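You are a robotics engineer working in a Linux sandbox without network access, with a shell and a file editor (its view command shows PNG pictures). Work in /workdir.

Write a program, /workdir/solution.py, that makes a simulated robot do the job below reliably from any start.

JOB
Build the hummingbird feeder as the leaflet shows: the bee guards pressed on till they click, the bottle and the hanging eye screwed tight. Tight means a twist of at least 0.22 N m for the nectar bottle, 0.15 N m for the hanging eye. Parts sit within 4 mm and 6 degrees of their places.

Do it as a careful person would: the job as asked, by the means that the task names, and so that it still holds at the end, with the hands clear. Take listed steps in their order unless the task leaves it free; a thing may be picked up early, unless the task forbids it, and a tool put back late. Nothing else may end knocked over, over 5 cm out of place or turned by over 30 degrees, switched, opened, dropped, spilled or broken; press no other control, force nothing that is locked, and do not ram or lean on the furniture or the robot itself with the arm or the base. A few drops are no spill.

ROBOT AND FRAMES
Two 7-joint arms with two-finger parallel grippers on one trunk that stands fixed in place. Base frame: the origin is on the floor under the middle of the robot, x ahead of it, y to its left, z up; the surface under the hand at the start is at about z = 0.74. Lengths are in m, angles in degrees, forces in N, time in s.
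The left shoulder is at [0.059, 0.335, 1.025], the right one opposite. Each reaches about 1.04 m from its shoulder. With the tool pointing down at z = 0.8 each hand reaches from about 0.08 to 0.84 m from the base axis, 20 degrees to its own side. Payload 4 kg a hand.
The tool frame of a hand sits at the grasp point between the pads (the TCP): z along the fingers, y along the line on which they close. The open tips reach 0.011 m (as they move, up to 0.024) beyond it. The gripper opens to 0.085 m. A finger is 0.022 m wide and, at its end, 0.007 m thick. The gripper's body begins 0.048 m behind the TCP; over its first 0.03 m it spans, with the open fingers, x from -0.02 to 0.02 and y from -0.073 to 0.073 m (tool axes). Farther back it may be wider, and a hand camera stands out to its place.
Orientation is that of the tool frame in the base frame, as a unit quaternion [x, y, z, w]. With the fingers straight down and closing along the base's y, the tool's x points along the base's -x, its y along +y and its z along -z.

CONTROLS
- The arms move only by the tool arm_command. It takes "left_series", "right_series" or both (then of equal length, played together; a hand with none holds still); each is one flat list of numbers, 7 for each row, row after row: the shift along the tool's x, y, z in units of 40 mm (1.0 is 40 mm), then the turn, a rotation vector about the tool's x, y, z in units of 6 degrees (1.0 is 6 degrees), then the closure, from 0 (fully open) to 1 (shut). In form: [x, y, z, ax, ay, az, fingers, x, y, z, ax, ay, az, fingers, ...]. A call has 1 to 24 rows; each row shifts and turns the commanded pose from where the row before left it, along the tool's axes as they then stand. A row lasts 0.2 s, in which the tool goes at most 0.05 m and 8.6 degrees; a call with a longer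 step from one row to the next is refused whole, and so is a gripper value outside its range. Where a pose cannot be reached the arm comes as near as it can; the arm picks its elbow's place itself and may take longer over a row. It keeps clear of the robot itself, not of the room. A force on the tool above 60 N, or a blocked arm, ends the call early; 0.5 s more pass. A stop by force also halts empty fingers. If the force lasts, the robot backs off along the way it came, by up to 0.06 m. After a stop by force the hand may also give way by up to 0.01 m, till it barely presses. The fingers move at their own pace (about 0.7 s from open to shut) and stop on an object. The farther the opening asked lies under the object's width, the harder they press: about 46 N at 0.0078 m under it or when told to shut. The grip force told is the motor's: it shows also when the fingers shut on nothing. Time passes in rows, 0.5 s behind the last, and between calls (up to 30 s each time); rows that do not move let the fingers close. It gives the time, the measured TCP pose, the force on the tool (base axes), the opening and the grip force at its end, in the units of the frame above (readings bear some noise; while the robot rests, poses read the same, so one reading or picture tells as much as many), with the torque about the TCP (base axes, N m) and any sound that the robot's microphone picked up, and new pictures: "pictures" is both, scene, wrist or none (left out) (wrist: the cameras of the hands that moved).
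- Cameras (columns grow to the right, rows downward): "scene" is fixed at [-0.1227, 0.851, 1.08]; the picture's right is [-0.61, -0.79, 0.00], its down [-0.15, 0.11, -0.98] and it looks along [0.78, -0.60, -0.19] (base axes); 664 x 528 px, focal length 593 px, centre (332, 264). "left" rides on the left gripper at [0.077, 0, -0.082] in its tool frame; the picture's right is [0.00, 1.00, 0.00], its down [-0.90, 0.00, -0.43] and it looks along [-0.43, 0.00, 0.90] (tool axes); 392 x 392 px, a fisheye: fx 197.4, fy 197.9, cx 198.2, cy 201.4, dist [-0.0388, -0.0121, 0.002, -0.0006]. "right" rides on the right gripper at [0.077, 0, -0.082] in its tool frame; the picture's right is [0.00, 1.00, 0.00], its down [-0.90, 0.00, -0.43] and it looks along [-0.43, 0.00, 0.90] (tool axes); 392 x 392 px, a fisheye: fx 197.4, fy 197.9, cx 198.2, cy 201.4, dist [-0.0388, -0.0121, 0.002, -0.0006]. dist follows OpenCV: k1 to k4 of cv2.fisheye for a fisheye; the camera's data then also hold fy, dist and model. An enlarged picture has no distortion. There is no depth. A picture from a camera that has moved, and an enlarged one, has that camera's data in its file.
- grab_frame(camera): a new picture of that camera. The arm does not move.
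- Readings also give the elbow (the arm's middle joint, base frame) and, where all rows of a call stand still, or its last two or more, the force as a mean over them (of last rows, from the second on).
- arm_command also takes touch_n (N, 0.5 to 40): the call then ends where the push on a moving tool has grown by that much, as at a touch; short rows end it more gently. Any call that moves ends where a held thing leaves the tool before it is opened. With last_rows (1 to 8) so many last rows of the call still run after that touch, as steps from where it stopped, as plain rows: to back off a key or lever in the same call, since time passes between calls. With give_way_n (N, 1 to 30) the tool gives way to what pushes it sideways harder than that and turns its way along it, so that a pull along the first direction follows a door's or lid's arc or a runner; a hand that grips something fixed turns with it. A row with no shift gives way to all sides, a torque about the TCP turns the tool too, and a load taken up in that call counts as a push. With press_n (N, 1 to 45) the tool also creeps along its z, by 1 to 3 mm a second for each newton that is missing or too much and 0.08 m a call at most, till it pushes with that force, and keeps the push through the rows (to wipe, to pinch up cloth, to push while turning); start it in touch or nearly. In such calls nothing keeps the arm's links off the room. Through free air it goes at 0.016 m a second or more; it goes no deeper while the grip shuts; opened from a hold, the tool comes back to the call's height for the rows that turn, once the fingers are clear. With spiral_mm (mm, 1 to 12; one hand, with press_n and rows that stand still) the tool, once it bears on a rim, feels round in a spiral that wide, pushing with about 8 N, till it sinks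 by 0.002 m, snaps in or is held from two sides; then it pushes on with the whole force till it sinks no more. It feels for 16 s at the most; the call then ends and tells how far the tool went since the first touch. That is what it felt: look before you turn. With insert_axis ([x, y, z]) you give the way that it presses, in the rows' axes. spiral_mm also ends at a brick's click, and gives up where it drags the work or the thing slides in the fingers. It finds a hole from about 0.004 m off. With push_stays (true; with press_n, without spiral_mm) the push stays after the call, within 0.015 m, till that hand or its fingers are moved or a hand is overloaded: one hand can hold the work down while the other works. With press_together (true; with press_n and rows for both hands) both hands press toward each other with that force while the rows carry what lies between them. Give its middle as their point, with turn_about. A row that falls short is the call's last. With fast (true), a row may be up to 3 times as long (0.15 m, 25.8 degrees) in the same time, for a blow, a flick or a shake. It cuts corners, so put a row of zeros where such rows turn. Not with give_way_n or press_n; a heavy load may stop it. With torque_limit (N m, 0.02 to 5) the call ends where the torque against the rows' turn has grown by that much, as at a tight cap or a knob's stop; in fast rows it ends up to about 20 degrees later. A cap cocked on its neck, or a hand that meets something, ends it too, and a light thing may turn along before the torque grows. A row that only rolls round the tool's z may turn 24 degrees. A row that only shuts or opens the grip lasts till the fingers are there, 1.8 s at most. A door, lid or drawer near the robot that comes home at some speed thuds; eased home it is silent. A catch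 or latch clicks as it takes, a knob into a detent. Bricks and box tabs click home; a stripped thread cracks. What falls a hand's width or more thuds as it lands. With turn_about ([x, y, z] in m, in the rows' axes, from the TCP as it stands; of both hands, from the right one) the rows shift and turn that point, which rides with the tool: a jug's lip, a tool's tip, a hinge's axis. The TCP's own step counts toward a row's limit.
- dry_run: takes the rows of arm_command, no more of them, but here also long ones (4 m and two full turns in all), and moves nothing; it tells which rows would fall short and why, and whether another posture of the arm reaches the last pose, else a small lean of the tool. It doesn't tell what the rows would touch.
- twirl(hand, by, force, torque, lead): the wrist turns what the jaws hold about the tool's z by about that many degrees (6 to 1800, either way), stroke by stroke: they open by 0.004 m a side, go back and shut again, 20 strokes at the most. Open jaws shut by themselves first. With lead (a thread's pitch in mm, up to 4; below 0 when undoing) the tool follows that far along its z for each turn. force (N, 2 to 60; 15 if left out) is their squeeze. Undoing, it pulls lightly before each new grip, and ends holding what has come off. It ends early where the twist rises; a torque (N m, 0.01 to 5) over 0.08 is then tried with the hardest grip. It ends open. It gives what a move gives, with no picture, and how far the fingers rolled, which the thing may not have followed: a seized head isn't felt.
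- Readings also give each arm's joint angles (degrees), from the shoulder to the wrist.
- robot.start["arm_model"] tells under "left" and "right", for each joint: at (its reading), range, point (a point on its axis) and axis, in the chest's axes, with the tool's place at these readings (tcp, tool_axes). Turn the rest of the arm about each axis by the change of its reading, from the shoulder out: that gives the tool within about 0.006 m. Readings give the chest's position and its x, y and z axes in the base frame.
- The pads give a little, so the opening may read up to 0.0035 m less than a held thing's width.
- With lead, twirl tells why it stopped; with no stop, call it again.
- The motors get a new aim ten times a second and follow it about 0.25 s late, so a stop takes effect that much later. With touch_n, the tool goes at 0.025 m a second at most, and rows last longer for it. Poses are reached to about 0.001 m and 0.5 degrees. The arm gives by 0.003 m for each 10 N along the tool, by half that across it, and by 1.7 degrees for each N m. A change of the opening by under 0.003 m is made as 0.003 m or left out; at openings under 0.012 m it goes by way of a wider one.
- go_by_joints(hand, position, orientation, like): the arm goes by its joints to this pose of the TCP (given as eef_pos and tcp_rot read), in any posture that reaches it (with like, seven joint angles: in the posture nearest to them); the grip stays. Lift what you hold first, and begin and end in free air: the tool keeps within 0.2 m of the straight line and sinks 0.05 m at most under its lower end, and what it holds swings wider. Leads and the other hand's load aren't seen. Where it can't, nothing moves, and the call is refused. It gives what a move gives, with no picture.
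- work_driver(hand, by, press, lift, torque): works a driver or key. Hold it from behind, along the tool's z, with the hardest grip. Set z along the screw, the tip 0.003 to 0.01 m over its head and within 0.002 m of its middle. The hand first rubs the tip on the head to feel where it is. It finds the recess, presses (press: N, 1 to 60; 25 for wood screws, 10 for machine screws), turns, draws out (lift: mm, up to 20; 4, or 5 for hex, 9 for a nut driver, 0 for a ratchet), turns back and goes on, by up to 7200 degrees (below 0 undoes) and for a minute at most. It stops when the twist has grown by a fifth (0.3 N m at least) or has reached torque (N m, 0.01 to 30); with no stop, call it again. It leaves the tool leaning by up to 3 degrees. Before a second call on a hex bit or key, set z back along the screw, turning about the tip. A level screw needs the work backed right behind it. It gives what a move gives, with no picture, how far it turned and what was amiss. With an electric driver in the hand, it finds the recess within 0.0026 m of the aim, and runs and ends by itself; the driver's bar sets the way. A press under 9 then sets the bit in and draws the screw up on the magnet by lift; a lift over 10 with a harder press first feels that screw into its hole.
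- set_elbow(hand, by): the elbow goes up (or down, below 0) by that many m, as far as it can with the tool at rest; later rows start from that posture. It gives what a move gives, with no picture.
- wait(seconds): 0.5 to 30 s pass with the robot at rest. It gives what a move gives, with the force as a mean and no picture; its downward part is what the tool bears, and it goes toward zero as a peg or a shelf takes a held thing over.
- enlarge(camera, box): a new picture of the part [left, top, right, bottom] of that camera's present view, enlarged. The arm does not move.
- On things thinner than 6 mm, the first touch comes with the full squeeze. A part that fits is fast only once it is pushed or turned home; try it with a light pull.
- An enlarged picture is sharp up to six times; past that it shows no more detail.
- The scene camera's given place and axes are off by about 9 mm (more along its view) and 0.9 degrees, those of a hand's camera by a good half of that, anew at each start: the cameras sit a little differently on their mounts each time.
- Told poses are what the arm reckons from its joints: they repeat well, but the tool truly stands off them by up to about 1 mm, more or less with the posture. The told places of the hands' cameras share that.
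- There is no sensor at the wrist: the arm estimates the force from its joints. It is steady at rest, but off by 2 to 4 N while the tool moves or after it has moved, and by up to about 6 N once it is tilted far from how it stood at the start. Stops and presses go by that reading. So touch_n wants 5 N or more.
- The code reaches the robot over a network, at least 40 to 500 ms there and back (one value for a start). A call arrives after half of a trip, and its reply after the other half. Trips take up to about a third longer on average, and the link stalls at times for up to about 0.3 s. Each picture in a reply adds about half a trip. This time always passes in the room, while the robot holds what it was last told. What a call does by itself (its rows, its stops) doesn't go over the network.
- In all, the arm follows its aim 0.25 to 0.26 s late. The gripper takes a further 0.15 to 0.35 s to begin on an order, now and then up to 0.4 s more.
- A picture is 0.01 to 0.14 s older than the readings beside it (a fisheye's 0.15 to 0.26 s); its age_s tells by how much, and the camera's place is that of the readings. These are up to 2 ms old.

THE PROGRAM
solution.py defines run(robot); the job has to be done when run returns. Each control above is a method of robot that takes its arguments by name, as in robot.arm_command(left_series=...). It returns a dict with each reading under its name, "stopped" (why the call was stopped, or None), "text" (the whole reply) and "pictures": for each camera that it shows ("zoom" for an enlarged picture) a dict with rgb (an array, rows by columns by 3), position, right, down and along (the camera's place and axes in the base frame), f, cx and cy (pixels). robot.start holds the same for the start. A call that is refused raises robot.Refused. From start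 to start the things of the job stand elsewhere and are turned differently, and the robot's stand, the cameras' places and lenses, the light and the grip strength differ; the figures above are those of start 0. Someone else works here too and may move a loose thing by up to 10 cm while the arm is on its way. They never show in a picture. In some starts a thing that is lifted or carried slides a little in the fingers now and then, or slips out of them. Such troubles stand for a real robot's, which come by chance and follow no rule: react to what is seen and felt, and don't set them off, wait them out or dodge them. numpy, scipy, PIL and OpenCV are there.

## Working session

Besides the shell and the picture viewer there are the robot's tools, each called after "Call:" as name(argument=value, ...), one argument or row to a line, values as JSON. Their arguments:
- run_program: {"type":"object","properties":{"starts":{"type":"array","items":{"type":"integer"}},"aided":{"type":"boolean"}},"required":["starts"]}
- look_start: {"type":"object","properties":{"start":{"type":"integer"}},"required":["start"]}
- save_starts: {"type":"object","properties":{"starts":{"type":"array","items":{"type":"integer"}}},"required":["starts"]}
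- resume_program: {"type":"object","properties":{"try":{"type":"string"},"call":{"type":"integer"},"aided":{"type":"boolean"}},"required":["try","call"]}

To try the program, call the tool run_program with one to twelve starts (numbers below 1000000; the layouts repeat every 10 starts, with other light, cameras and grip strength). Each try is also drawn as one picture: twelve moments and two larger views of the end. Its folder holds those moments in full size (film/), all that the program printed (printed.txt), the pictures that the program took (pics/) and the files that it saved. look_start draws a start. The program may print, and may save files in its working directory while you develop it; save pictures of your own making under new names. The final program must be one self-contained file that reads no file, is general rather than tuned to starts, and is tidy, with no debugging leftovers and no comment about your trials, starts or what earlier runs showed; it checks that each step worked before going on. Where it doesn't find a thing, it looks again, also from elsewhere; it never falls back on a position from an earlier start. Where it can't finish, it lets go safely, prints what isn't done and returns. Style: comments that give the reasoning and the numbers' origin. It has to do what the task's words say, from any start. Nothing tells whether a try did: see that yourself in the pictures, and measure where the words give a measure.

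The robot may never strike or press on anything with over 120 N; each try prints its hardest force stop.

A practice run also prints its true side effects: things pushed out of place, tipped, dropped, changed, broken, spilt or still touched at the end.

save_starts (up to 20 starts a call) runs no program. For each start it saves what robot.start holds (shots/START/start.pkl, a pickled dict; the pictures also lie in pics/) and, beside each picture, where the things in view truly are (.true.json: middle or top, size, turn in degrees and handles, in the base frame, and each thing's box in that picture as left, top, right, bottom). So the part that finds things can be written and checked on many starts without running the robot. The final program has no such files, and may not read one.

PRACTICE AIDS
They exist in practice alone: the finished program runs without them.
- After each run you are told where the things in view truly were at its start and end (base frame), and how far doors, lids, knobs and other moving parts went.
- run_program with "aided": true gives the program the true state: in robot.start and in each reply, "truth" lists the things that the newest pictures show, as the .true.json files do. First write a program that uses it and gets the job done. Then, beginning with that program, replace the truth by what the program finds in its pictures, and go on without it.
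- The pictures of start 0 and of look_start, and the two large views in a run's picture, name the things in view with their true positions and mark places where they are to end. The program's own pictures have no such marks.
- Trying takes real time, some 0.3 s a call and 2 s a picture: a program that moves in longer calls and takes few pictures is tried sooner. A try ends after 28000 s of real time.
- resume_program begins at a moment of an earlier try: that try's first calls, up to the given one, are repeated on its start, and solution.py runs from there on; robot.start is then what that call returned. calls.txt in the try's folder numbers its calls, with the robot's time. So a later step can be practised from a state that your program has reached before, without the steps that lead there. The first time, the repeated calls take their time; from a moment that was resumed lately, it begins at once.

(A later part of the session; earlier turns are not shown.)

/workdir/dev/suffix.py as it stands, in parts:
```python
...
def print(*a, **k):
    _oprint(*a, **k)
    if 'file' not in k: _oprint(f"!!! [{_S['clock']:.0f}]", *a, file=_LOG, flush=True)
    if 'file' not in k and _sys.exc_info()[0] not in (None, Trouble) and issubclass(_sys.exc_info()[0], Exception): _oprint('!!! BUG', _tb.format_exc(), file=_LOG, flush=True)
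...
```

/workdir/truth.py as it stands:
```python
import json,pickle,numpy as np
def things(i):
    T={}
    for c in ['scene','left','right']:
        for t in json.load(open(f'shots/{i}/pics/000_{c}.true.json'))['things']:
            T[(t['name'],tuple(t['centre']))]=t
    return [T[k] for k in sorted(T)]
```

View /tmp/m1.png

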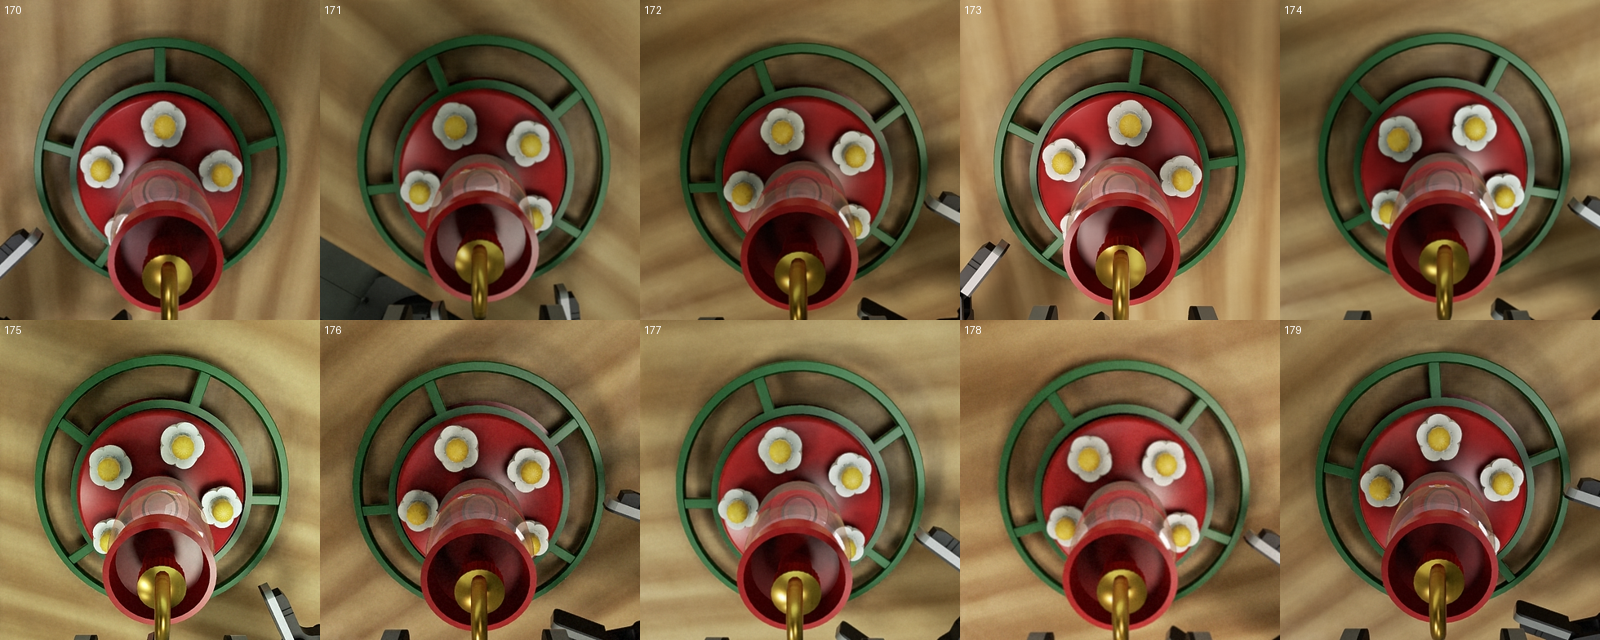

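```bash
cd /workdir; sed -n 1,56p dev/mock.py | cut -c1-260; sed -n 245,300p dev/mock.py | cut -c1-260; nproc; ls /tmp/mock_* | tr '\n' ' '
```

```text
"""Kinematic stand-in for the robot, to shake out bugs offline."""
import sys,glob,time,os,traceback
sys.path[:0]=['/workdir']
import truth
SRC=''.join(open(f).read() for f in sorted(glob.glob('/workdir/src/[1-7]_*.py')))
open(f'/tmp/sol_{os.getpid()}.py','w').write(SRC)
exec(compile(SRC,f'/tmp/sol_{os.getpid()}.py','exec'))
from scipy.spatial import ConvexHull
from PIL import Image
cv2.setNumThreads(1)
COL={'red':(190,35,32),'yellow':(225,165,30),'green':(50,110,70),'white':(215,205,186),'black':(22,22,22),'clear':(165,122,105)}
KN={'feeder flower':FLOWER_KIND,**{k.name:k for k in KINDS}}
EQ={}
def eqs(shape):
    if id(shape) not in EQ:
        sol=shape.pieces
        if shape is RING: sol=hoop([(66.5,0),(72.7,0),(72.7,14),(66.5,14)],40)+sol[1:]
        EQ[id(shape)]=[(np.unique(ConvexHull(s).equations.round(5),axis=0),s.min(0),s.max(0)) for s in sol]
    return EQ[id(shape)]
def depth(t,P):
    Q=t.pose.inverse()(P);out=np.full(len(P),-1.)
    m=np.linalg.norm(Q-t.kind.shape.middle,axis=1)<t.kind.shape.radius+1e-3
    if not m.any(): return out
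    for E,lo,hi in eqs(t.kind.shape):
        k=m&np.all((Q>lo)&(Q<hi),axis=1)
        if k.any(): out[k]=np.maximum(out[k],-(Q[k]@E[:,:3].T+E[:,3]).max(1))
    return out
class T:
    def __init__(s,kind,pose): s.kind,s.pose,s.seat,s.wound,s.click,s.excess=kind,pose,None,0,False,0
    @property
    def middle(s): return s.pose(s.kind.shape.middle)
class H: pass
class Mock:
    class Refused(Exception): pass
    def __init__(s,n,trouble=0):
        s.rng=np.random.default_rng(n);s.n=n;s.things=[];s.clock=0;s.cpu=0;s.npic=0;s.ncall=0;s.trouble=trouble;s.rowtime=0
        for t in truth.things(n%10):
            if t['name'] not in KN: continue
            k=KN[t['name']];c=np.array(t['centre'])
            if any(o.kind is k and apart(o.middle,c)<0.004 for o in s.things): continue
            lean=k.leans[0];yaw=t['yaw']+(180 if k is BOTTLE_KIND else -90 if k is EYE_KIND else -18)
            s.things.append(T(k,k.shape.resting(c,TABLE,lean,yaw)))
        s.base=[t for t in s.things if t.kind is BASE_KIND][0];s.base.seat=Pose(np.zeros(3))
        s.h={}
        for name,y in(('left',0.186),('right',-0.188)):
            h=s.h[name]=H();h.name=name;h.cmd=h.pose=Pose(np.array([0.51,y,1.02]),aim(180));h.w=0.0852;h.f=0;h.held=None;h.F=np.zeros(3);h.T=np.zeros(3)
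            h.err=np.r_[s.rng.normal(0,0.004,3),s.rng.normal(0,0.4,3)]
            h.model=Arm.__new__(Arm);h.model.side=1 if name=='left' else -1;h.model.shoulder=np.array([0.059,0.335*h.model.side,1.025]);h.j7=145.
        s.sounds=[];s.warned=set();s.start=s.reply();s.start['pictures']={n:s.render(n) for n in s.h};s.t0=time.process_time()
    def say(s,*a): print(f'   [{s.clock:.0f}] MOCK',*a)
    def enter(s): d=time.process_time()-s.t0;s.cpu+=d;s.clock+=d+0.25;s.ncall+=1
    def leave(s,r): s.t0=time.process_time();return r
    def reply(s,stopped=None,text=''):
        r={'clock':s.clock,'stopped':stopped,'text':text+(stopped or '')+''.join('\nheard: '+x for x in s.sounds),'pictures':{}};s.sounds=[]
        for n,h in s.h.items():
            r.update({n+'_eef_pos':h.pose.p.round(4).tolist(),n+'_tcp_rot':Rotation.from_matrix(h.pose.R).as_quat().round(3).tolist(),n+'_opening':h.w,n+'_finger_force':h.f,
        if s.trouble and len(rows)>7 and not h.held and not s.other(h).held and h.w<0.083 and s.rng.random()<0.08*s.trouble:
            t=min(s.things,key=lambda o:apart(o.middle,h.pose.p))
            if h.pose.p[2]>t.middle[2]+0.045 and (t.seat is None or t is s.base): s.shove(t)
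        s.clock+=0.5;return s.leave(s.reply(stopped,text))
if __name__=='__main__':
    for n in map(int,sys.argv[2:]):
        m=Mock(n,float(sys.argv[1]));t0=time.time();print('=== start',n)
        try: run(m)
        except Exception: traceback.print_exc(file=sys.stdout);Image.fromarray(m.last).save('/tmp/last.png')
        print(f'=== {n}: clock {m.clock:.0f} cpu {m.cpu:.0f} calls {m.ncall} pics {m.npic} real {time.time()-t0:.0f}; mounted',sum(t.seat is not None for t in m.things),'clicks',sum(t.click for t in m.things),'tight',[round(t.tight,2) for t in m.things if hasa
    os.remove(f'/tmp/sol_{os.getpid()}.py')
2
/tmp/mock_0.txt /tmp/mock_1.txt /tmp/mock_2.txt /tmp/mock_20.txt /tmp/mock_21.txt /tmp/mock_22.txt /tmp/mock_23.txt /tmp/mock_24.txt /tmp/mock_25.txt /tmp/mock_26.txt /tmp/mock_27.txt /tmp/mock_28.txt /tmp/mock_29.txt /tmp/mock_3.txt /tmp/mock_30.txt /tmp/mock_31.txt /tmp/mock_32.txt /tmp/mock_33.txt /tmp/mock_34.txt /tmp/mock_4.txt /tmp/mock_5.txt /tmp/mock_6.txt /tmp/mock_7.txt /tmp/mock_8.txt /tmp/mock_9.txt 
```

```bash
cd /workdir; sed -n 57,244p dev/mock.py | cut -c1-230; cat truth.py; python3 -c "
import truth
for n in range(10): print([(t['name'],t['centre'],t['yaw'],t.get('size')) for t in truth.things(n) if not any(k in t['name'] for k in ('feeder','bee','ring','gasket','moat','bottle','eye'))])"
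```

```text
              n+'_wrist_force':(h.F+s.rng.normal(0,1,3)).tolist(),n+'_torque':(h.T+s.rng.normal(0,0.1,3)).tolist(),n+'_joint angles':[0]*6+[h.j7]})
        return r
    def render(s,name,bx=None):
        h=s.h[name];A=(h.pose.R@np.array([[0,1,0],[-0.9026,0,-0.4305],[-0.4305,0,0.9026]]).T).T
        pic=dict(position=h.pose([0.077,0,-0.082]),right=A[0],down=A[1],along=A[2],f=197.4,fy=197.9,cx=198.2,cy=201.4,dist=np.array([-0.0388,-0.0121,0.002,-0.0006]),model='fisheye',rgb=np.zeros((392,392,3),np.uint8))
        if bx is not None:
            if min(bx)<0 or max(bx)>392: raise s.Refused(f'box {bx}')
            l,t,r,b=bx;P=(np.array([[l,(t+b)/2],[r,(t+b)/2],[(l+r)/2,t],[(l+r)/2,b]],float)-[198.2,201.4])/[197.4,197.9]
            U=cv2.fisheye.undistortPoints(P[None],np.eye(3),pic['dist'])[0];f=392/max(U[1,0]-U[0,0],U[3,1]-U[2,1])
            pic.update(f=f,cx=196-f*(U[0,0]+U[1,0])/2,cy=196-f*(U[2,1]+U[3,1])/2);[pic.pop(k) for k in('fy','dist','model')]
        v=View(pic,h.pose,h.w,h.err);im=np.full((392,392,3),(105,108,115),np.uint8)
        def fill(P,c):
            if ((P-v.eye)@v.axes[2]).min()<0.004 and v.lens is None: return
            cv2.fillConvexPoly(im,cv2.convexHull(np.clip(v.project(P)*16,-1e5,1e5).astype(np.int32)),[int(x) for x in c],cv2.LINE_8,4)
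        for x in np.arange(0.45,1.2,0.075):
            for y in np.arange(-0.6,0.9,0.075): fill(np.array([[x+a,y+b,TABLE] for a in(0,0.076) for b in(0,0.076)]),(170,138,85))
        for y in np.arange(0.1,0.4,0.05):
            for k in range(4): fill(np.array([[0.94+0.03*(k+a),y+b,TABLE+0.065*(k+a)] for a in(0,1.02) for b in(0,0.051)]),(225,218,200))
        items=[]
        for t in s.things:
            if np.linalg.norm(v.project(t.middle)-196)>300+t.kind.shape.radius*v.scale(t.middle): continue
            for c,sol in t.kind.shape.solids.items():
                for k,q in enumerate(sol):
                    if c=='clear' and k==0 or c=='shade': continue
                    P=t.pose(q);z=P[:,2].max()
                    if t.kind is RING_KIND and t.seat is None and z>0.77 and k==0:
                        items+=[(z,t.pose(w),COL[c]) for w in hoop([(66.5,0),(72.7,0),(72.7,14),(66.5,14)],40)];continue
                    if t.kind is GASKET_KIND and t.seat is not None: z=0.7705
                    items.append((z,P,COL[c]))
            if t.kind is BOTTLE_KIND and t.pose.lean<20: items.append((t.pose.p[2]+0.1151,t.pose(CAP.corners),COL['red']))
            if t.pose.lean<20:
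                cr=t.kind.shape.creases
                for k,(x,y,z,r) in enumerate(cr):
                    f=[1.25,0.7,1.2][sum(1 for o in cr[:k] if o[:2]==(x,y))%3] if t.kind is not FLOWER_KIND else 0.6
                    items.append((t.pose.p[2]+z*MM+1e-3+1e-5*(k+1),t.pose(lathe([(r,z)],(x,y),32)),np.clip(np.array(list(COL[t.kind.colour]))*f,0,255)))
        for o in s.h.values():
            for r in hand_boxes(o.w)[:6]+([] if o is h else hand_boxes(o.w)[6:]+WRIST_BOXES): P=o.pose(box(*r));items.append((P[:,2].max(),P,(45,45,45)))
        for z,P,c in sorted(items,key=lambda e:e[0]): fill(P,c)
        pic['rgb']=np.clip(cv2.GaussianBlur(im,(0,0),0.7)+s.rng.normal(0,2,im.shape),0,255).astype(np.uint8);s.last=pic['rgb'];s.npic+=1;s.clock+=0.12
        return pic
    def grab_frame(s,camera): s.enter();return s.leave({'text':'','stopped':None,'pictures':{camera:s.render(camera)}})
    def enlarge(s,camera,box): s.enter();return s.leave({'text':'','stopped':None,'pictures':{'zoom':s.render(camera,box)}})
    def parse(s,k):
        name='left' if 'left_series' in k else 'right';rows=np.array(k[name+'_series']).reshape(-1,7)
        if not 1<=len(rows)<=24: raise s.Refused('row count')
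        return s.h[name],rows
    def ok(s,h,pose,j7):
        w,j5,j6,j=h.model.posture(pose);j=nearest(j*h.model.side,j7)
        return np.linalg.norm(w-h.model.shoulder)<0.733 and abs(j6)<117 and abs(j)<175,j
    def dry_run(s,**k):
        s.enter();h,rows=s.parse(k);p=h.cmd;j=h.j7;text=''
        for r in rows:
            p=p@Pose(r[:3]*0.04,spin(r[3:6]*6));good,j=s.ok(h,p,j)
            if not good: text='would fall short'
        return s.leave({'text':text,'stopped':None,'pictures':{}})
    def set_elbow(s,hand,by): s.enter();return s.leave(s.reply())
    def go_by_joints(s,hand,position,orientation,like):
        s.enter();h=s.h[hand];p=Pose(np.array(position),Rotation.from_quat(orientation).as_matrix());good,h.j7=s.ok(h,p,like[6])
        if not good: raise s.Refused('no posture')
        h.cmd=p;s.put(h,p);s.clock+=4;return s.leave(s.reply())
    def put(s,h,p):
        h.pose=p;t=h.held
        if t and t.seat is None: t.pose=p@h.rel
    def setbase(s,p):
        s.base.pose=p
        for t in s.things:
            if t.seat is not None: t.pose=p@t.seat
    def spigot(s,t,pose):
        """(seat, sideways error, height of foot in mm) of the nearest seat."""
        places=[POST_CIRCLE*level(72*k) for k in range(5)] if t.kind.count==5 else [np.zeros(3)]
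        q=s.base.pose.inverse()@pose;pl=min(places,key=lambda x:apart(x,q.p))
        return Pose(pl,spin(UP*q.yaw)),apart(pl,q.p)/MM,q.p[2]/MM
    TOL={'perch ring':2.5,'gasket':2.5,'flower':1.2,'bee guard':1.0,'nectar bottle':2.0,'ant moat':1.2,'hanging eye':1.2}
    def floor(s,t):
        f=t.kind.fitting
        if t.kind is GUARD_KIND: return 44.5 if t.click else 45.5
        if t.kind in THREADS: th=THREADS[t.kind];return f.seat+max(0,th.angle+10-t.wound)/360*th.pitch/MM
        return f.seat
    def blocked(s,h,p):
        """How far the pose must be raised, and by what."""
        P=p(hand_points(round(h.w/MM)));t=h.held;up=max(0,TABLE-P[:,2].min());why='table' if up else None
        skip=[t];loadP=None
        if t and t.seat is None:
            pose=p@h.rel;loadP=pose(t.kind.shape.corners[::3]);seat,off,z=s.spigot(t,pose);f=t.kind.fitting
            if pose.lean<10 and off<8:
                fl=s.floor(t) if off<s.TOL[t.kind.name] or getattr(t,'inside',0) else f.top
                t.inside=z<f.top-1 and fl!=f.top
                if z<fl: return (fl-z)*MM,'seat' if fl!=f.top else f'rim {off:.1f}'
                loadP=None
            elif loadP[:,2].min()<TABLE-3e-4: return TABLE-loadP[:,2].min(),'table'
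        for o in s.things:
            if o is not t and np.linalg.norm(o.middle-p.p)<0.36:
                d=depth(o,P).max()
                if d>0.0005 and d>up: up,why=d,'hand in '+o.kind.name
                if loadP is not None:
                    d=depth(o,loadP).max()
                    if d>0.0005 and d>up: up,why=d,'load in '+o.kind.name
        o=s.h['left' if h.name=='right' else 'right']
        if np.linalg.norm(o.pose.p-p.p)<0.45:
            Q=o.pose.inverse()(P)/MM
            for r in hand_boxes(o.w)+WRIST_BOXES:
                r=np.array(r)
                if np.all((Q>r[:,0])&(Q<r[:,1]),axis=1).any(): up,why=0.001,'other hand'
        if ((P[:,0]-0.94>(P[:,2]-TABLE)*0.46)&(P[:,1]>0.1)&(P[:,1]<0.4)&(P[:,2]<1.0)).any(): up,why=0.001,'leaflet'
        return up,why
    def fingers(s,h,w):
        if w>h.w+1e-4:
            if h.held: s.release(h)
            h.w,h.f=w,0;return
        if h.held or w>h.w-1e-4: return
        z=fingertip(h.w);G=np.stack(np.meshgrid(np.linspace(-0.011,0.011,12),np.arange(-h.w/2,h.w/2,0.0003),z-np.linspace(0,0.03,16)),-1).reshape(-1,3);best=None
        for t in s.things:
            if np.linalg.norm(t.middle-h.pose.p)<t.kind.shape.radius+0.05:
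                for zz in range(2):
                    G2=G+UP*(fingertip(h.w if not zz else max(w,np.ptp(y)))-z);y=G2[depth(t,h.pose(G2))>0,1]
                    if not len(y): break
                if len(y) and (best is None or np.ptp(y)>np.ptp(best[1])): best=t,y
        if best is None or np.ptp(best[1])<w: h.w=w;h.f=25*(w==0);return
        t,y=best;h.w=float(np.ptp(y));h.f=35;h.held=t;shift=-h.pose.R[:,1]*(y.max()+y.min())/2*FLAT
        if t.seat is None or t.kind is MOAT_KIND: t.pose=t.pose+shift
        elif not s.other(h).held and t.kind not in(FLOWER_KIND,MOAT_KIND): s.setbase(s.base.pose+shift)
        if t.kind in(FLOWER_KIND,MOAT_KIND,RING_KIND,GASKET_KIND) or t.kind is GUARD_KIND and not t.click: t.seat=None;t.inside=True
        h.rel=h.pose.inverse()@t.pose;s.say(h.name,'takes',t.kind.name,f'w={h.w/MM:.1f} shift={np.linalg.norm(shift)/MM:.1f}',t.middle.round(3),f'tilt {180-h.pose.lean:.0f} j7 {h.j7:.0f}') if t.wound==0 else 0
    def other(s,h): return s.h['left' if h.name=='right' else 'right']
    def release(s,h):
        t=h.held;h.held=None;h.T=np.zeros(3)
        if t.seat is not None: return
        seat,off,z=s.spigot(t,t.pose)
        if t.pose.lean<10 and (off<s.TOL[t.kind.name] or getattr(t,'inside',0) and off<8) and z<t.kind.fitting.top+3:
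            t.seat=seat+UP*s.floor(t)*MM;s.setbase(s.base.pose);s.say('mounted',t.kind.name,f'off {off:.2f} z {z:.1f} yaw {nearest(seat.yaw,0,72):.1f}');return
        fall=t.pose(t.kind.shape.corners)[:,2].min()-TABLE;lean=min(t.kind.leans,key=lambda l:abs(l-t.pose.lean));t.inside=False
        s.say(h.name,'puts',t.kind.name,t.middle.round(3),f'fall {fall/MM:.1f} lean {t.pose.lean:.0f}')
        t.pose=t.kind.shape.resting(t.middle,TABLE,lean,azimuth(t.pose.axis) if lean else t.pose.yaw)
        if any(o is not t and apart(o.middle,t.middle)<0.7*(o.kind.shape.radius+t.kind.shape.radius) for o in s.things) and fall>0.01: s.shove(t,0.16)
    def drift(s,t):
        if t.kind is EYE_KIND and s.trouble and s.rng.random()<0.6:
            o=[o for o in s.things if o.kind is MOAT_KIND][0];o.seat=o.seat+level(s.rng.uniform(0,360))*0.0042;s.say('DRIFT')
    def shove(s,t,far=0.1):
        for _ in range(200):
            d=level(s.rng.uniform(0,360))*s.rng.uniform(0.04,far);c=t.middle+d
            if 0.5<c[0]<0.9 and all(o is t or (t is s.base and o.seat is not None) or apart(o.middle,c)>o.kind.shape.radius+t.kind.shape.radius+0.005 for o in s.things):
                if t is s.base: s.setbase(t.pose+d)
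                else: t.pose=t.pose+d
                s.say('MOVED',t.kind.name,d.round(3));return
    def arm_command(s,touch_n=None,**k):
        s.enter();h,rows=s.parse(k);stopped=None;text='';p0=h.cmd
        for i,r in enumerate(rows):
            if np.linalg.norm(r[:3])*0.04>0.0501 or np.linalg.norm(r[3:6])*6>(24.01 if np.abs(r[3:5]).max()<1e-6 else 8.61) or not 0<=r[6]<=1: raise s.Refused(f'row {r}')
        for i,r in enumerate(rows):
            w=(1-r[6])*0.0855
            if abs(w-getattr(h,'ask',0.0855))>1e-4: h.ask=w;s.fingers(h,w);s.clock+=0.7*(not r[:6].any())
            n=int(np.linalg.norm(r[:3])*0.04/0.001)+1 if touch_n else 1;s.clock+=max(0.2,np.linalg.norm(r[:3])*0.04/0.025*bool(touch_n));a=h.cmd
            for q in range(1,n+1):
                p=a@Pose(r[:3]*0.04*q/n,spin(r[3:6]*6*q/n));good,j7=s.ok(h,p,h.j7);t=h.held
                if not good: text='out of reach';s.say('OUT OF REACH',h.name,j7);break
                h.j7=j7;h.cmd=p;h.F=np.zeros(3)
                if t and t.seat is not None:
                    o=s.other(h);turn=-turn_of(p.R@h.pose.R.T)[2]
                    if t.kind in THREADS and h.name=='left' and p.lean>172 and np.linalg.norm((p.p-h.pose.p)*FLAT)<0.002:
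                        th=THREADS[t.kind];free=min(turn,max(0,th.angle+10-t.wound)) if turn>0 else min(0,turn+t.excess)*bool(o.held);t.wound+=free;rest=turn-free
                        t.seat=Pose(UP*s.floor(t)*MM,spin(-UP*free)@t.seat.R)
                        if o.held: t.excess+=rest;tq=t.excess/(75 if t.kind is BOTTLE_KIND else 25);h.T=UP*tq;o.T=-UP*tq;t.tight=max(getattr(t,'tight',0),tq);s.setbase(s.base.pose)
                        else: s.setbase(s.base.pose.turned(-UP*rest,s.base.pose.p))
                        dz=(t.pose@h.rel.inverse()).p[2]-p.p[2];h.F=UP*dz*1400;h.pose=p+UP*dz
                    elif t.kind is GUARD_KIND and h.name=='left':
                        dz=max(0,(t.pose@h.rel.inverse()).p[2]-p.p[2]);h.F=UP*dz*1400;h.pose=p+UP*dz
                    else: s.setbase(s.base.pose+(p.p-h.pose.p)*FLAT);h.pose=p
                    continue
                up,why=s.blocked(h,p)
                if why and why.startswith('hand in') and h.w<0.002 and 'guard' in why: up,why=max(0,TABLE+0.0605-(p.p[2]-fingertip(0))),'top'
                if why in('seat','top'):
                    h.F=UP*up*1400;g=t if why=='seat' else min(s.things,key=lambda o:apart(o.middle,p.p)+(o.kind is not GUARD_KIND))
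                    if g.kind is GUARD_KIND and not g.click and h.F[2]>s.rng.uniform(22,50 if s.trouble else 30): g.click=True;s.sounds.append('snap')
                if why and (touch_n or why in('seat','top')):
                    s.put(h,p+UP*up)
                    if why=='seat' and (t.kind in THREADS or t.click): t.seat=s.spigot(t,t.pose)[0]+UP*s.floor(t)*MM;s.say('engaged',t.kind.name,f'off {s.spigot(t,t.pose)[1]:.2f}');s.drift(t);s.setbase(s.base.pose)
                    if touch_n:
                        h.cmd=h.pose;h.F=UP*3;stopped="the commanded pose now lies on the row's line"
                        if why not in('seat','table'): s.say('touch',why)
                        break
                else:
                    if why and (why,s.ncall) not in s.warned and up>0.001: s.warned.add((why,s.ncall));s.say('COLLISION',h.name,why,f'{up/MM:.1f}',p.p.round(3),[f.name for f in traceback.extract_stack()[3:-3]])
                    s.put(h,p)
            if s.trouble and h.held and h.held.seat is None and len(rows)>5 and not touch_n and h.pose.p[2]>0.8 and s.rng.random()<0.004*s.trouble:
                if s.rng.random()<0.5: s.say('SLIP');s.release(h);h.w=h.ask;h.f=0;h.cmd=h.pose;stopped='the held thing left the tool'
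                else: s.say('SLIDE');h.rel=h.rel+np.array([s.rng.normal(0,0.002),0,s.rng.uniform(0,0.002)])
            if stopped or text: break
        if text: h.cmd=h.pose
import json,pickle,numpy as np
def things(i):
    T={}
    for c in ['scene','left','right']:
        for t in json.load(open(f'shots/{i}/pics/000_{c}.true.json'))['things']:
            T[(t['name'],tuple(t['centre']))]=t
    return [T[k] for k in sorted(T)]
[]
[]
[]
[]
[]
[]
[]
[]
[]
[]
```

```bash
cd /workdir; cat src/6_plan.py; sed -n 1,75p src/5_arm.py
```

```text
# ---------------------------------------------------------------- planning

HOVER = 0.06   # from this far over a grasp, the camera sees the part between the open fingers
LIFT = 0.036   # so high, the feeder passes over a flower that stands on its edge
FAR_TILTS = (32, 45, 55)   # leaning out so far, a hand reaches the back of the table


@dataclass
class Grasp:
    arm: Arm
    part: Part
    grip: Grip
    tool: Pose
    cost: float
    style: tuple = ()    # grasps of one style differ only by a turn about the part's axis
    goal: Pose = None    # where the part goes from there ...
    seat: Pose = None    # ... and, if that is on the feeder, the same in the base's frame

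    @cached_property
    def hold(self):
        return self.tool.inverse() @ self.part.pose

    @property
    def tilt(self):
        return round(float(np.degrees(np.arctan2(self.tool.R[2, 0], -self.tool.R[2, 2]))))


def pads_at(contact, side, tilt, depth, width):
    """The tool's pose that centres the pads on the contact point, with their lowest corner so far under it."""
    R, slope, sign = aim(side, tilt), np.tan(np.radians(max(abs(tilt), 0.01))), np.copysign(1, tilt)
    # At the height of the contact a pad, 22 mm wide, reaches this far behind and ahead of its corner.
    behind = depth * slope
    ahead = min(depth / slope, 0.022 * np.hypot(1, slope) - behind)
    corner = contact - UP * depth - level(side) * sign * (ahead - behind) / 2
    return Pose(corner + R @ [0.011 * sign, 0, -fingertip(width)], R)


def reach(tilt):
    """How far from its shoulder a hand works at ease on the table: 0.66 m, and more as its fingers tilt outward."""
    return 0.66 + Arm.HAND * np.sin(np.radians(tilt))


def withdrawn(tool, kind):
    """Where the fingers are clear of that kind of part: straight up, or back along themselves if they lie flat."""
    return tool + (UP * 0.04 if tool.lean > 140 else -tool.axis * (0.035 + kind.shape.radius / 2))


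class Planner:
    """Chooses grasps, places and ways that the arms can reach and that keep clear of everything."""

    def __init__(self, room, fitter, helper):
        self.room, self.fitter, self.helper = room, fitter, helper   # the fitter is the arm that mounts the parts
        self.random, self.doubt = np.random.default_rng(0), 0
        self.detour = 0.4   # the cost of any grasp but the one that the hand hovers over
        self.home = None    # where the feeder belongs, while it is set aside

    def whim(self):
        """A random cost that grows with each failure, so that the next try goes about it differently."""
        return min(0.3 * self.doubt, 1.2) * self.random.random()

    def crowding(self, *parts):
        """A function that tells the cost of how near the hand comes to things other than these parts."""
        tiers = [(cost, self.room.relief(margin, self.room.others(*parts)))
                 for margin, cost in ((0.012, 0), (0.005, 0.25), (0.0025, 1))]

        def cost(opening, *tools):
            points = np.vstack([tool(hand_points(opening)) for tool in tools])
            return next((cost for cost, relief in tiers if self.room.headroom(relief, points) > 0), np.inf)
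        return cost

    def route(self, arm, end):
        """Poses that lead straight up, in an arch over everything on the way, and straight down to the end."""
        poses, cloud = arm.between(arm.goal, end), arm.cloud()
        relief = self.room.relief(0.028, self.room.others(arm.load))   # over half the step between the poses
        relief += (relief > TABLE + MM) * (arm.load.kind.sag if arm.load else 0)
        # The floor clears a lying bottle that was not seen. The bottle itself is kept low, as a fall would topple it.
        floor, smoothing = (0.012, 1) if arm.carries(BOTTLE_KIND) else (0.046, len(poses) ** 2)
        relief = np.maximum(relief, TABLE + floor)
        heights = np.array([pose.p[2] + max(0, 0.014 - self.room.headroom(relief, pose(cloud))) for pose in poses])
        for _ in range(smoothing):
            heights[1:-1] = np.maximum(heights[1:-1], (heights[:-2] + heights[2:]) / 2)
        poses = [Pose(pose.p * FLAT + UP * height, pose.R) for pose, height in zip(poses, heights)]
        return poses + [end] * int(heights[-1] > end.p[2] + MM)

    def raised(self, arm, pose):
        """The pose, raised as far as needed to keep the hand well clear."""
        relief = self.room.relief(0.03, self.room.others(arm.load))
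        return pose + UP * max(0, 0.02 - self.room.headroom(relief, pose(arm.cloud())))

    def vantage(self, arm, point, distance):
        """An easy pose from which to look down on the point."""
        poses = [self.raised(arm, arm.viewpoint(point, arm.heading(point) + side, tilt, distance))
                 for side in (0, -40, 40) for tilt in (25, 5, 45)]
        return min(poses, key=lambda pose: arm.strain(pose) + self.whim())

    def grasps(self, arm, part, more_tilts):
        lean = swing(UP, part.pose.axis) * part.upright   # the hand leans with a ring that hangs askew
        pose, floor = part.pose.turned(-lean, part.pose.p), part.floor
        if part.upright:
            grip = part.kind.carry if more_tilts and part.kind.carry else part.kind.upright
            grips, sides, tilts = [grip], pose.yaw + grip.first + np.arange(0, 360, grip.step), grip.tilts + more_tilts
        else:
            # The fingers close across the axis and lean so that they end up leaning as much the other way.
            grips, tilts = part.kind.lying if pose.lean < 130 else [part.kind.inverted], (45, 57, 35, 20, 0, -15, -30)
            sides = azimuth(pose.axis) + np.arange(0, 360, 180 if pose.lean < 170 else 30)
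        for grip, (k, side), (rank, tilt) in product(grips, enumerate(sides), enumerate(tilts)):
            # A ring is taken by its left and right wall in turn, which keeps the perch's spokes out of the way.
            contact = pose(UP * grip.at * MM) - (-1) ** k * grip.aside * MM * level(side - 90)
            square = pads_at(contact, side, tilt, min(grip.depth * MM, contact[2] - floor - 0.4 * MM), grip.width * MM)
            for bank in grip.banks:
                tool = square.turned(level(side) * bank, contact).turned(lean, pose.p)
                elsewhere = not arm.goal.near(tool + UP * HOVER, 0.02, 10)
                cost = (0.15 * rank + grips.index(grip) + abs(bank) / 5 + arm.strain(tool, tool + UP * (HOVER + 0.01))
                        + elsewhere * (self.detour + self.whim()))
                if cost < np.inf:
                    yield Grasp(arm, part, grip, tool, cost, (tilt, bank, k % 2, grip))

    def choose(self, arms, parts, onward, more_tilts=()):
        """The best grasp of one of these parts, counting the cost of the best goal that onward() gives for it."""
        options = [grasp for arm in arms for part in parts for grasp in self.grasps(arm, part, more_tilts)]
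        crowding = {part: self.crowding(part) for part in parts}
        own = {part: self.room.relief(0.003, [part]) for part in parts}
        best, ahead = None, {}
        for grasp in sorted(options, key=lambda grasp: grasp.cost):
            if best and grasp.cost > best.cost:
                break
            points = hand_points(grasp.grip.wide)
            if self.room.headroom(own[grasp.part], grasp.tool(points[points[:, 2] < -0.047])) < 0:
                continue
            grasp.cost += crowding[grasp.part](grasp.grip.wide, grasp.tool)
            style = (grasp.arm, grasp.style)
            if grasp.cost < np.inf and style not in ahead:
                ahead[style] = onward(grasp, crowding[grasp.part], best.cost - grasp.cost if best else np.inf)
            grasp.cost += ahead.get(style, 0)
            if grasp.cost < (best.cost if best else np.inf):
                best = grasp
        return best if best and onward(best, crowding[best.part]) < np.inf else None

    def next_move(self, parts):
        """Takes one of the parts to the feeder, or else to where that can be done."""
        upright = [part for part in parts if part.upright]
        ranked = sorted(parts, key=lambda part: apart(part.middle, self.fitter.shoulder) + 0.3 * self.whim())
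        return self.choose([self.fitter], upright, self.onto_feeder) or self.relocation(ranked)

    def relocation(self, parts, arms=None):
        """Takes the first of the parts that either hand can take to a free place."""
        grasps = (self.choose(arms or [self.fitter, self.helper], [part], self.onto_table, FAR_TILTS) for part in parts)
        return next(filter(None, grasps), None)

    def clearance(self, parts):
        """The same, but by the fitter if it can: the helper would only put the part between the hands again."""
        return self.relocation(parts, [self.fitter]) or self.relocation(parts)

    def blockers(self, parts):
        """The loose parts that hem these in or, if they can be taken, that fill the space between the hands."""
        free = self.choose([self.fitter, self.helper], parts, lambda *_: 0, FAR_TILTS)
        places = np.array([[0.6, 0, 0]] if free else [part.middle for part in parts])
        gaps = {other: np.linalg.norm((other.points[:, None] - places) * FLAT, axis=-1).min()
                for other in self.room.loose() if other not in parts}
        near = [other for other in gaps if gaps[other] < 0.1]
        return sorted(near, key=lambda other: gaps[other] + 0.05 * self.whim())

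    def pluck(self, part):
        """Takes a part to a free place just as it lies, from any side that lets the fingers down to its middle."""
        wide = round(2 * part.kind.shape.radius / MM) + 14
        if wide * MM > Arm.FULL_OPENING:
            return None
        grip, crowding = Grip(0, 0, wide - 6, wide, None, give=wide - 8), self.crowding(part)
        relief = np.maximum(self.room.relief(0.0025, self.room.others(part)) - 2 * MM, TABLE)
        points = np.vstack([hand_points(wide), hand_points(wide // 2)])
        for arm in (self.fitter, self.helper):
            options = []
            for side, tilt in product(range(0, 360, 15), (0, 15) + FAR_TILTS):
                tool = pads_at(part.middle, side, tilt, 0.008, wide / 2 * MM)
                rise = max(0, 0.5 * MM - self.room.headroom(relief, tool(points)))
                cost = rise / 0.002 + tilt / 40 + arm.strain(tool, tool + UP * (HOVER + 0.01)) + self.whim()
                if rise < 0.007 and cost < np.inf:
                    options.append(Grasp(arm, part, grip, tool + UP * rise, cost))
            for grasp in sorted(options, key=lambda grasp: grasp.cost)[:3]:
                if self.onto_table(grasp, crowding) < np.inf:
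                    return grasp
        return None

    def refuge(self, tool, point):
        """The shortest shift that takes the feeder, lifted by the tool, to a free place 35 mm clear of the point."""
        room, centre = self.room, self.room.one(BASE_KIND).pose.p
        heights, crowding = room.relief(0, room.loose()), self.crowding(*room.mounted(*KINDS))
        gap, lane, edge = (cv2.distanceTransform(np.uint8(mask), cv2.DIST_L2, 5) * room.CELL - RING_RADIUS
                           for mask in (heights < TABLE + MM, heights < TABLE + LIFT, room.top))
        places = room.grid(4).reshape(-1, 3)
        places = places[(gap[room.cells(places)] > 0.008) & (edge[room.cells(places)] > 0)]
        for place in sorted(places, key=lambda place: apart(place, centre)):
            end = tool + (place - centre) * FLAT
            if (apart(place, point) > RING_RADIUS + 0.035 and lane[room.cells(np.linspace(centre, place))].min() > 0
                    and self.fitter.strain(end, end + UP * LIFT) < 0.9 and crowding(85, end) == 0):
                return end.p - tool.p
        raise Trouble('there is no free place for the feeder')

    def in_place(self, parts):
        return self.choose([self.fitter], parts, lambda *_: 0)

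    def berth(self, distance=0.64):
        """Where the feeder stands once it is drawn to within that distance of the fitter's shoulder."""
        place = self.room.one(BASE_KIND).pose.p if self.home is None else self.home
        return place - level(self.fitter.heading(place)) * max(0, apart(place, self.fitter.shoulder) - distance)

    def off_berth(self, points):
        """How far the points lie outside the ring, where the feeder stands or is to stand."""
        places = np.linspace(self.room.one(BASE_KIND).pose.p, self.berth(), 4)
        return np.linalg.norm((points[:, None] - places) * FLAT, axis=-1).min(axis=1) - RING_RADIUS

    def intruders(self):
        """The parts that lie there. The bottle can be taken from one direction only, and wants room for a finger."""
        return [part for part in self.room.loose() if part.kind is not RING_KIND and part.floor < TABLE + 0.005
                and self.off_berth(part.points).min() < (0.03 if part.kind is BOTTLE_KIND else 0.01)]

    def free_seats(self, kind):
        """The places on the base that still want a part of that kind."""
        places = [POST_CIRCLE * level(72 * k) for k in range(5)] if kind.count == 5 else [np.zeros(3)]
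        return [Pose(place + UP * kind.fitting.seat * MM) for place in places
                if all(apart(place, part.seat.p) > 0.02 for part in self.room.mounted(kind))]

    def onto_feeder(self, grasp, crowding, limit=np.inf):
        """Gives the grasp its best seat, and tells the cost of that if it is under the limit."""
        arm, kind, base = grasp.arm, grasp.part.kind, self.room.one(BASE_KIND).pose
        fitting, best = kind.fitting, limit
        low = UP * (fitting.entered - 4 - fitting.seat) * MM
        high = UP * ((fitting.clear + 10 - fitting.seat) * MM + kind.sag)
        for place in self.free_seats(kind):
            # Spokes go in line with the posts, and a petal points outward; the other parts may face any way.
            for turn in range(0, 360, 72 if kind.shape.period == 72 else 15):
                seat = Pose(place.p, spin(UP * turn))
                tool = base @ seat @ grasp.hold.inverse()
                cost = arm.strain(tool + low, tool + high) + self.whim()
                if cost < best:
                    cost += crowding(fitting.release, tool + low)
                if cost < best:
                    best, grasp.seat, grasp.goal = cost, seat, base @ seat
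        return best if best < limit else np.inf

    def spots(self, arm, part):
        """The best free places on the table for that part, each with its cost."""
        room, radius = self.room, np.linalg.norm(part.kind.shape.corners * FLAT, axis=1).max()
        places = room.grid(12).reshape(-1, 3)
        gap, edge = (cv2.distanceTransform(np.uint8(mask), cv2.DIST_L2, 5)[room.cells(places)] * room.CELL - radius
                     for mask in (room.relief(0, room.others(part)) < TABLE + MM, room.top))
        from_fitter, from_helper, from_part = (np.linalg.norm((places - point) * FLAT, axis=1)
                                               for point in (self.fitter.shoulder, self.helper.shoulder, part.middle))
        good = ((gap > 0.015) & (edge > 0.04) & (self.off_berth(places) > radius + 0.04)
                & (from_part > 0.05 * (part.pose.lean < 20))
                & (from_fitter < reach(part.kind.upright.tilts[0] if part.pose.lean < 20 else 40)))
        tall = part.kind.shape.middle[2]   # a tall part is in the hand's way farther off, and rolls far if it falls
        cost = (np.abs(from_fitter - 0.56) / 0.25 + from_part / 0.6
                + (ramp(-gap, -0.06 - tall, -0.015) + ramp(-edge, -0.11 - tall, -0.04)) * (1 + 25 * tall))
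        if arm is self.fitter:   # the little space that both hands reach is kept free for handing parts over
            cost += 0.5 * (from_helper < 0.7) + np.maximum(from_fitter - 0.62, 0) / 0.1
        else:
            cost += np.maximum(from_helper - 0.62, 0) / 0.1
        spots = []
        for entry in sorted(zip(cost[good], places[good]), key=lambda entry: entry[0]):
            if len(spots) < 24 and all(apart(entry[1], place) > 0.045 for _, place in spots):
                spots.append(entry)
        return spots

    def righting(self, grip, pose, crowding):
        """The cost of standing a part up that lies at that pose. The helper would have to do it on the spot."""
        side, tilt = azimuth(-pose.axis), 45 if pose.lean < 95 else 57
        before = pads_at(pose(UP * grip.at * MM), side, tilt, grip.depth * MM, grip.width * MM)
        after = Pose(pose.p * FLAT + UP * TABLE, spin(swing(pose.axis, UP)) @ pose.R) @ pose.inverse() @ before
        for extra, arm, tools in ((0, self.fitter, [before]), (1, self.helper, [before, after])):
            cost = arm.strain(before + UP * HOVER, *tools)
            if cost < np.inf:
                return extra + cost + crowding(grip.wide, *tools)
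        return np.inf

    def onto_table(self, grasp, crowding, limit=np.inf):
        """Gives the grasp a goal on the table from which the fitter can go on, and tells the cost of that."""
        arm, part, best = grasp.arm, grasp.part, limit
        shape, axis = part.kind.shape, part.pose.axis
        lean = np.degrees(np.arctan2(-axis @ level(grasp.tool.yaw), axis[2]))
        lean = np.copysign(180, grasp.tilt) if abs(lean) > 170 else lean
        # A part on its head is righted in two goes. One that cannot be righted is laid so that it can be.
        ways = [(0, lean - np.copysign(85, lean) * (abs(lean) > 130))] + [(4, 0)] * int(20 < abs(lean) < 170)
        stances = []
        for (cost, turn), side in product(ways, range(0, 360, 20)):
            goal = shape.lying_as(aim(side, grasp.tilt - turn) @ grasp.hold.R, np.zeros(3), TABLE)
            tool = goal @ grasp.hold.inverse()
            # Where the fingertips end up lower than a small part, it is let go that little over the table.
            lift = max(0, TABLE + 0.0003 - tool(hand_points(grasp.grip.wide))[:, 2].min())
            if lift < 0.008:
                stances.append((cost + lift / 0.004, goal + UP * lift, tool + UP * lift))
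        near = self.room.relief(0.01, self.room.others(part))
        for (place_cost, place), (way_cost, goal, tool) in product(self.spots(arm, part), stances):
            goal, tool, cost = goal + place * FLAT, tool + place * FLAT, place_cost + way_cost + self.whim()
            if goal.lean < 20 and apart(place, self.fitter.shoulder) > reach(part.kind.upright.tilts[0]):
                continue
            if cost < best:
                cost += arm.strain(tool, tool + UP * HOVER, withdrawn(tool, part.kind))
            if cost < best and goal.lean > 20:
                cost += self.righting(part.kind.lying[0], goal, crowding)
            if cost < best:
                cost += crowding(grasp.grip.wide, tool, withdrawn(tool, part.kind))
            if cost < best and self.room.headroom(near, goal(shape.corners)) > -MM:
                best, grasp.seat, grasp.goal = cost, None, goal
        return best if best < limit else np.inf

    def anchor(self, arm, kind):
        """The best grasp of a mounted part of that kind by which to hold the whole feeder."""
        grip, centre, options = kind.anchor, self.room.one(BASE_KIND).pose.p, []
        for part in self.room.mounted(kind):
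            contact, crowding = part.pose(UP * grip.at * MM), self.crowding(part)
            sides = [azimuth(centre - contact)] if kind.count > 1 else arm.heading(centre) + np.arange(-60, 61, 12)
            for side, (rank, tilt) in product(sides, enumerate(grip.tilts)):
                tool = pads_at(contact, side, tilt, grip.depth * MM, grip.width * MM)
                tools = (tool, withdrawn(tool, kind))
                cost = (0.5 * rank + abs(nearest(side - arm.heading(centre), 0)) / 90 + arm.strain(*tools)
                        + crowding(grip.wide, *tools) + self.whim())
                options.append(Grasp(arm, part, grip, tool, cost))
        best = min(options, key=lambda grasp: grasp.cost)
        return best if best.cost < np.inf else None


# -------------------------------------------------------------------- arms

class Link:
    """Passes calls to the robot and keeps its latest readings and the sounds heard."""

    def __init__(self, robot):
        self.robot, self.readings, self.sounds = robot, robot.start, ''

    def call(self, control, **arguments):
        try:
            reply = getattr(self.robot, control)(**arguments)
        except self.robot.Refused as refusal:
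            raise Trouble(f'{control} was refused: {refusal}') from None
        if 'clock' in reply:
            self.readings = reply
        self.sounds += ''.join(line for line in reply['text'].splitlines() if line.startswith('heard'))
        return reply


class Arm:
    """One arm with its hand and camera."""
    UPPER_ARM, FOREARM, HAND = 0.4208, 0.3144, 0.3095   # between the joints of robot.start['arm_model']
    FULL_OPENING = 0.0855

    def __init__(self, link, name):
        self.link, self.name = link, name
        self.side = 1 if name == 'left' else -1
        self.shoulder = np.array([0.059, 0.335 * self.side, 1.025])
        self.goal = self.pose        # rows are steps from the commanded pose, so it is reckoned along
        self.asked = self.FULL_OPENING
        self.load = self.hold = None   # the part in the fingers, and its pose in the tool's frame
        self.grasp = None              # how the fingers are set round a part, until they are clear of it again
        self.mount, self.gains = np.zeros(6), np.ones(3)   # corrections of the camera's place and colours
        self.fisheye = View(link.readings['pictures'][name], self.pose, self.opening, self.mount)

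    def read(self, name):
        return np.array(self.link.readings[f'{self.name}_{name}'], float)

    @property
    def pose(self):
        return Pose(self.read('eef_pos'), Rotation.from_quat(self.read('tcp_rot')).as_matrix())

    @property
    def opening(self):
        return float(self.read('opening'))

    @property
    def wrist(self):
        """The angle of the last joint."""
        return self.read('joint angles')[6]

    @property
    def roll_over(self):
        """The forearm's roll. Past a quarter turn, the last joint is far from where posture() expects it."""
        return self.read('joint angles')[4]

    def holds(self, grip):
        """Whether the fingers press on something as wide as that grip."""
        return self.read('finger_force') > 4 and -grip.give < self.opening / MM - grip.width < 3

    def carries(self, kind):
        return self.load is not None and self.load.kind is kind

    def cloud(self):
        """Points on the hand and on its load, in the tool's frame."""
        points = hand_points(round(max(self.opening, self.asked) / MM))
        return np.vstack([points, self.hold(self.load.kind.shape.corners)]) if self.load else points

    def heading(self, point):
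        return azimuth(point - self.shoulder)

    def posture(self, pose):
        """With the elbow up: the wrist's place and its three joint angles, counted as on the left arm."""
        wrist = pose.p - self.HAND * pose.axis
        span = np.linalg.norm(wrist - self.shoulder)
```

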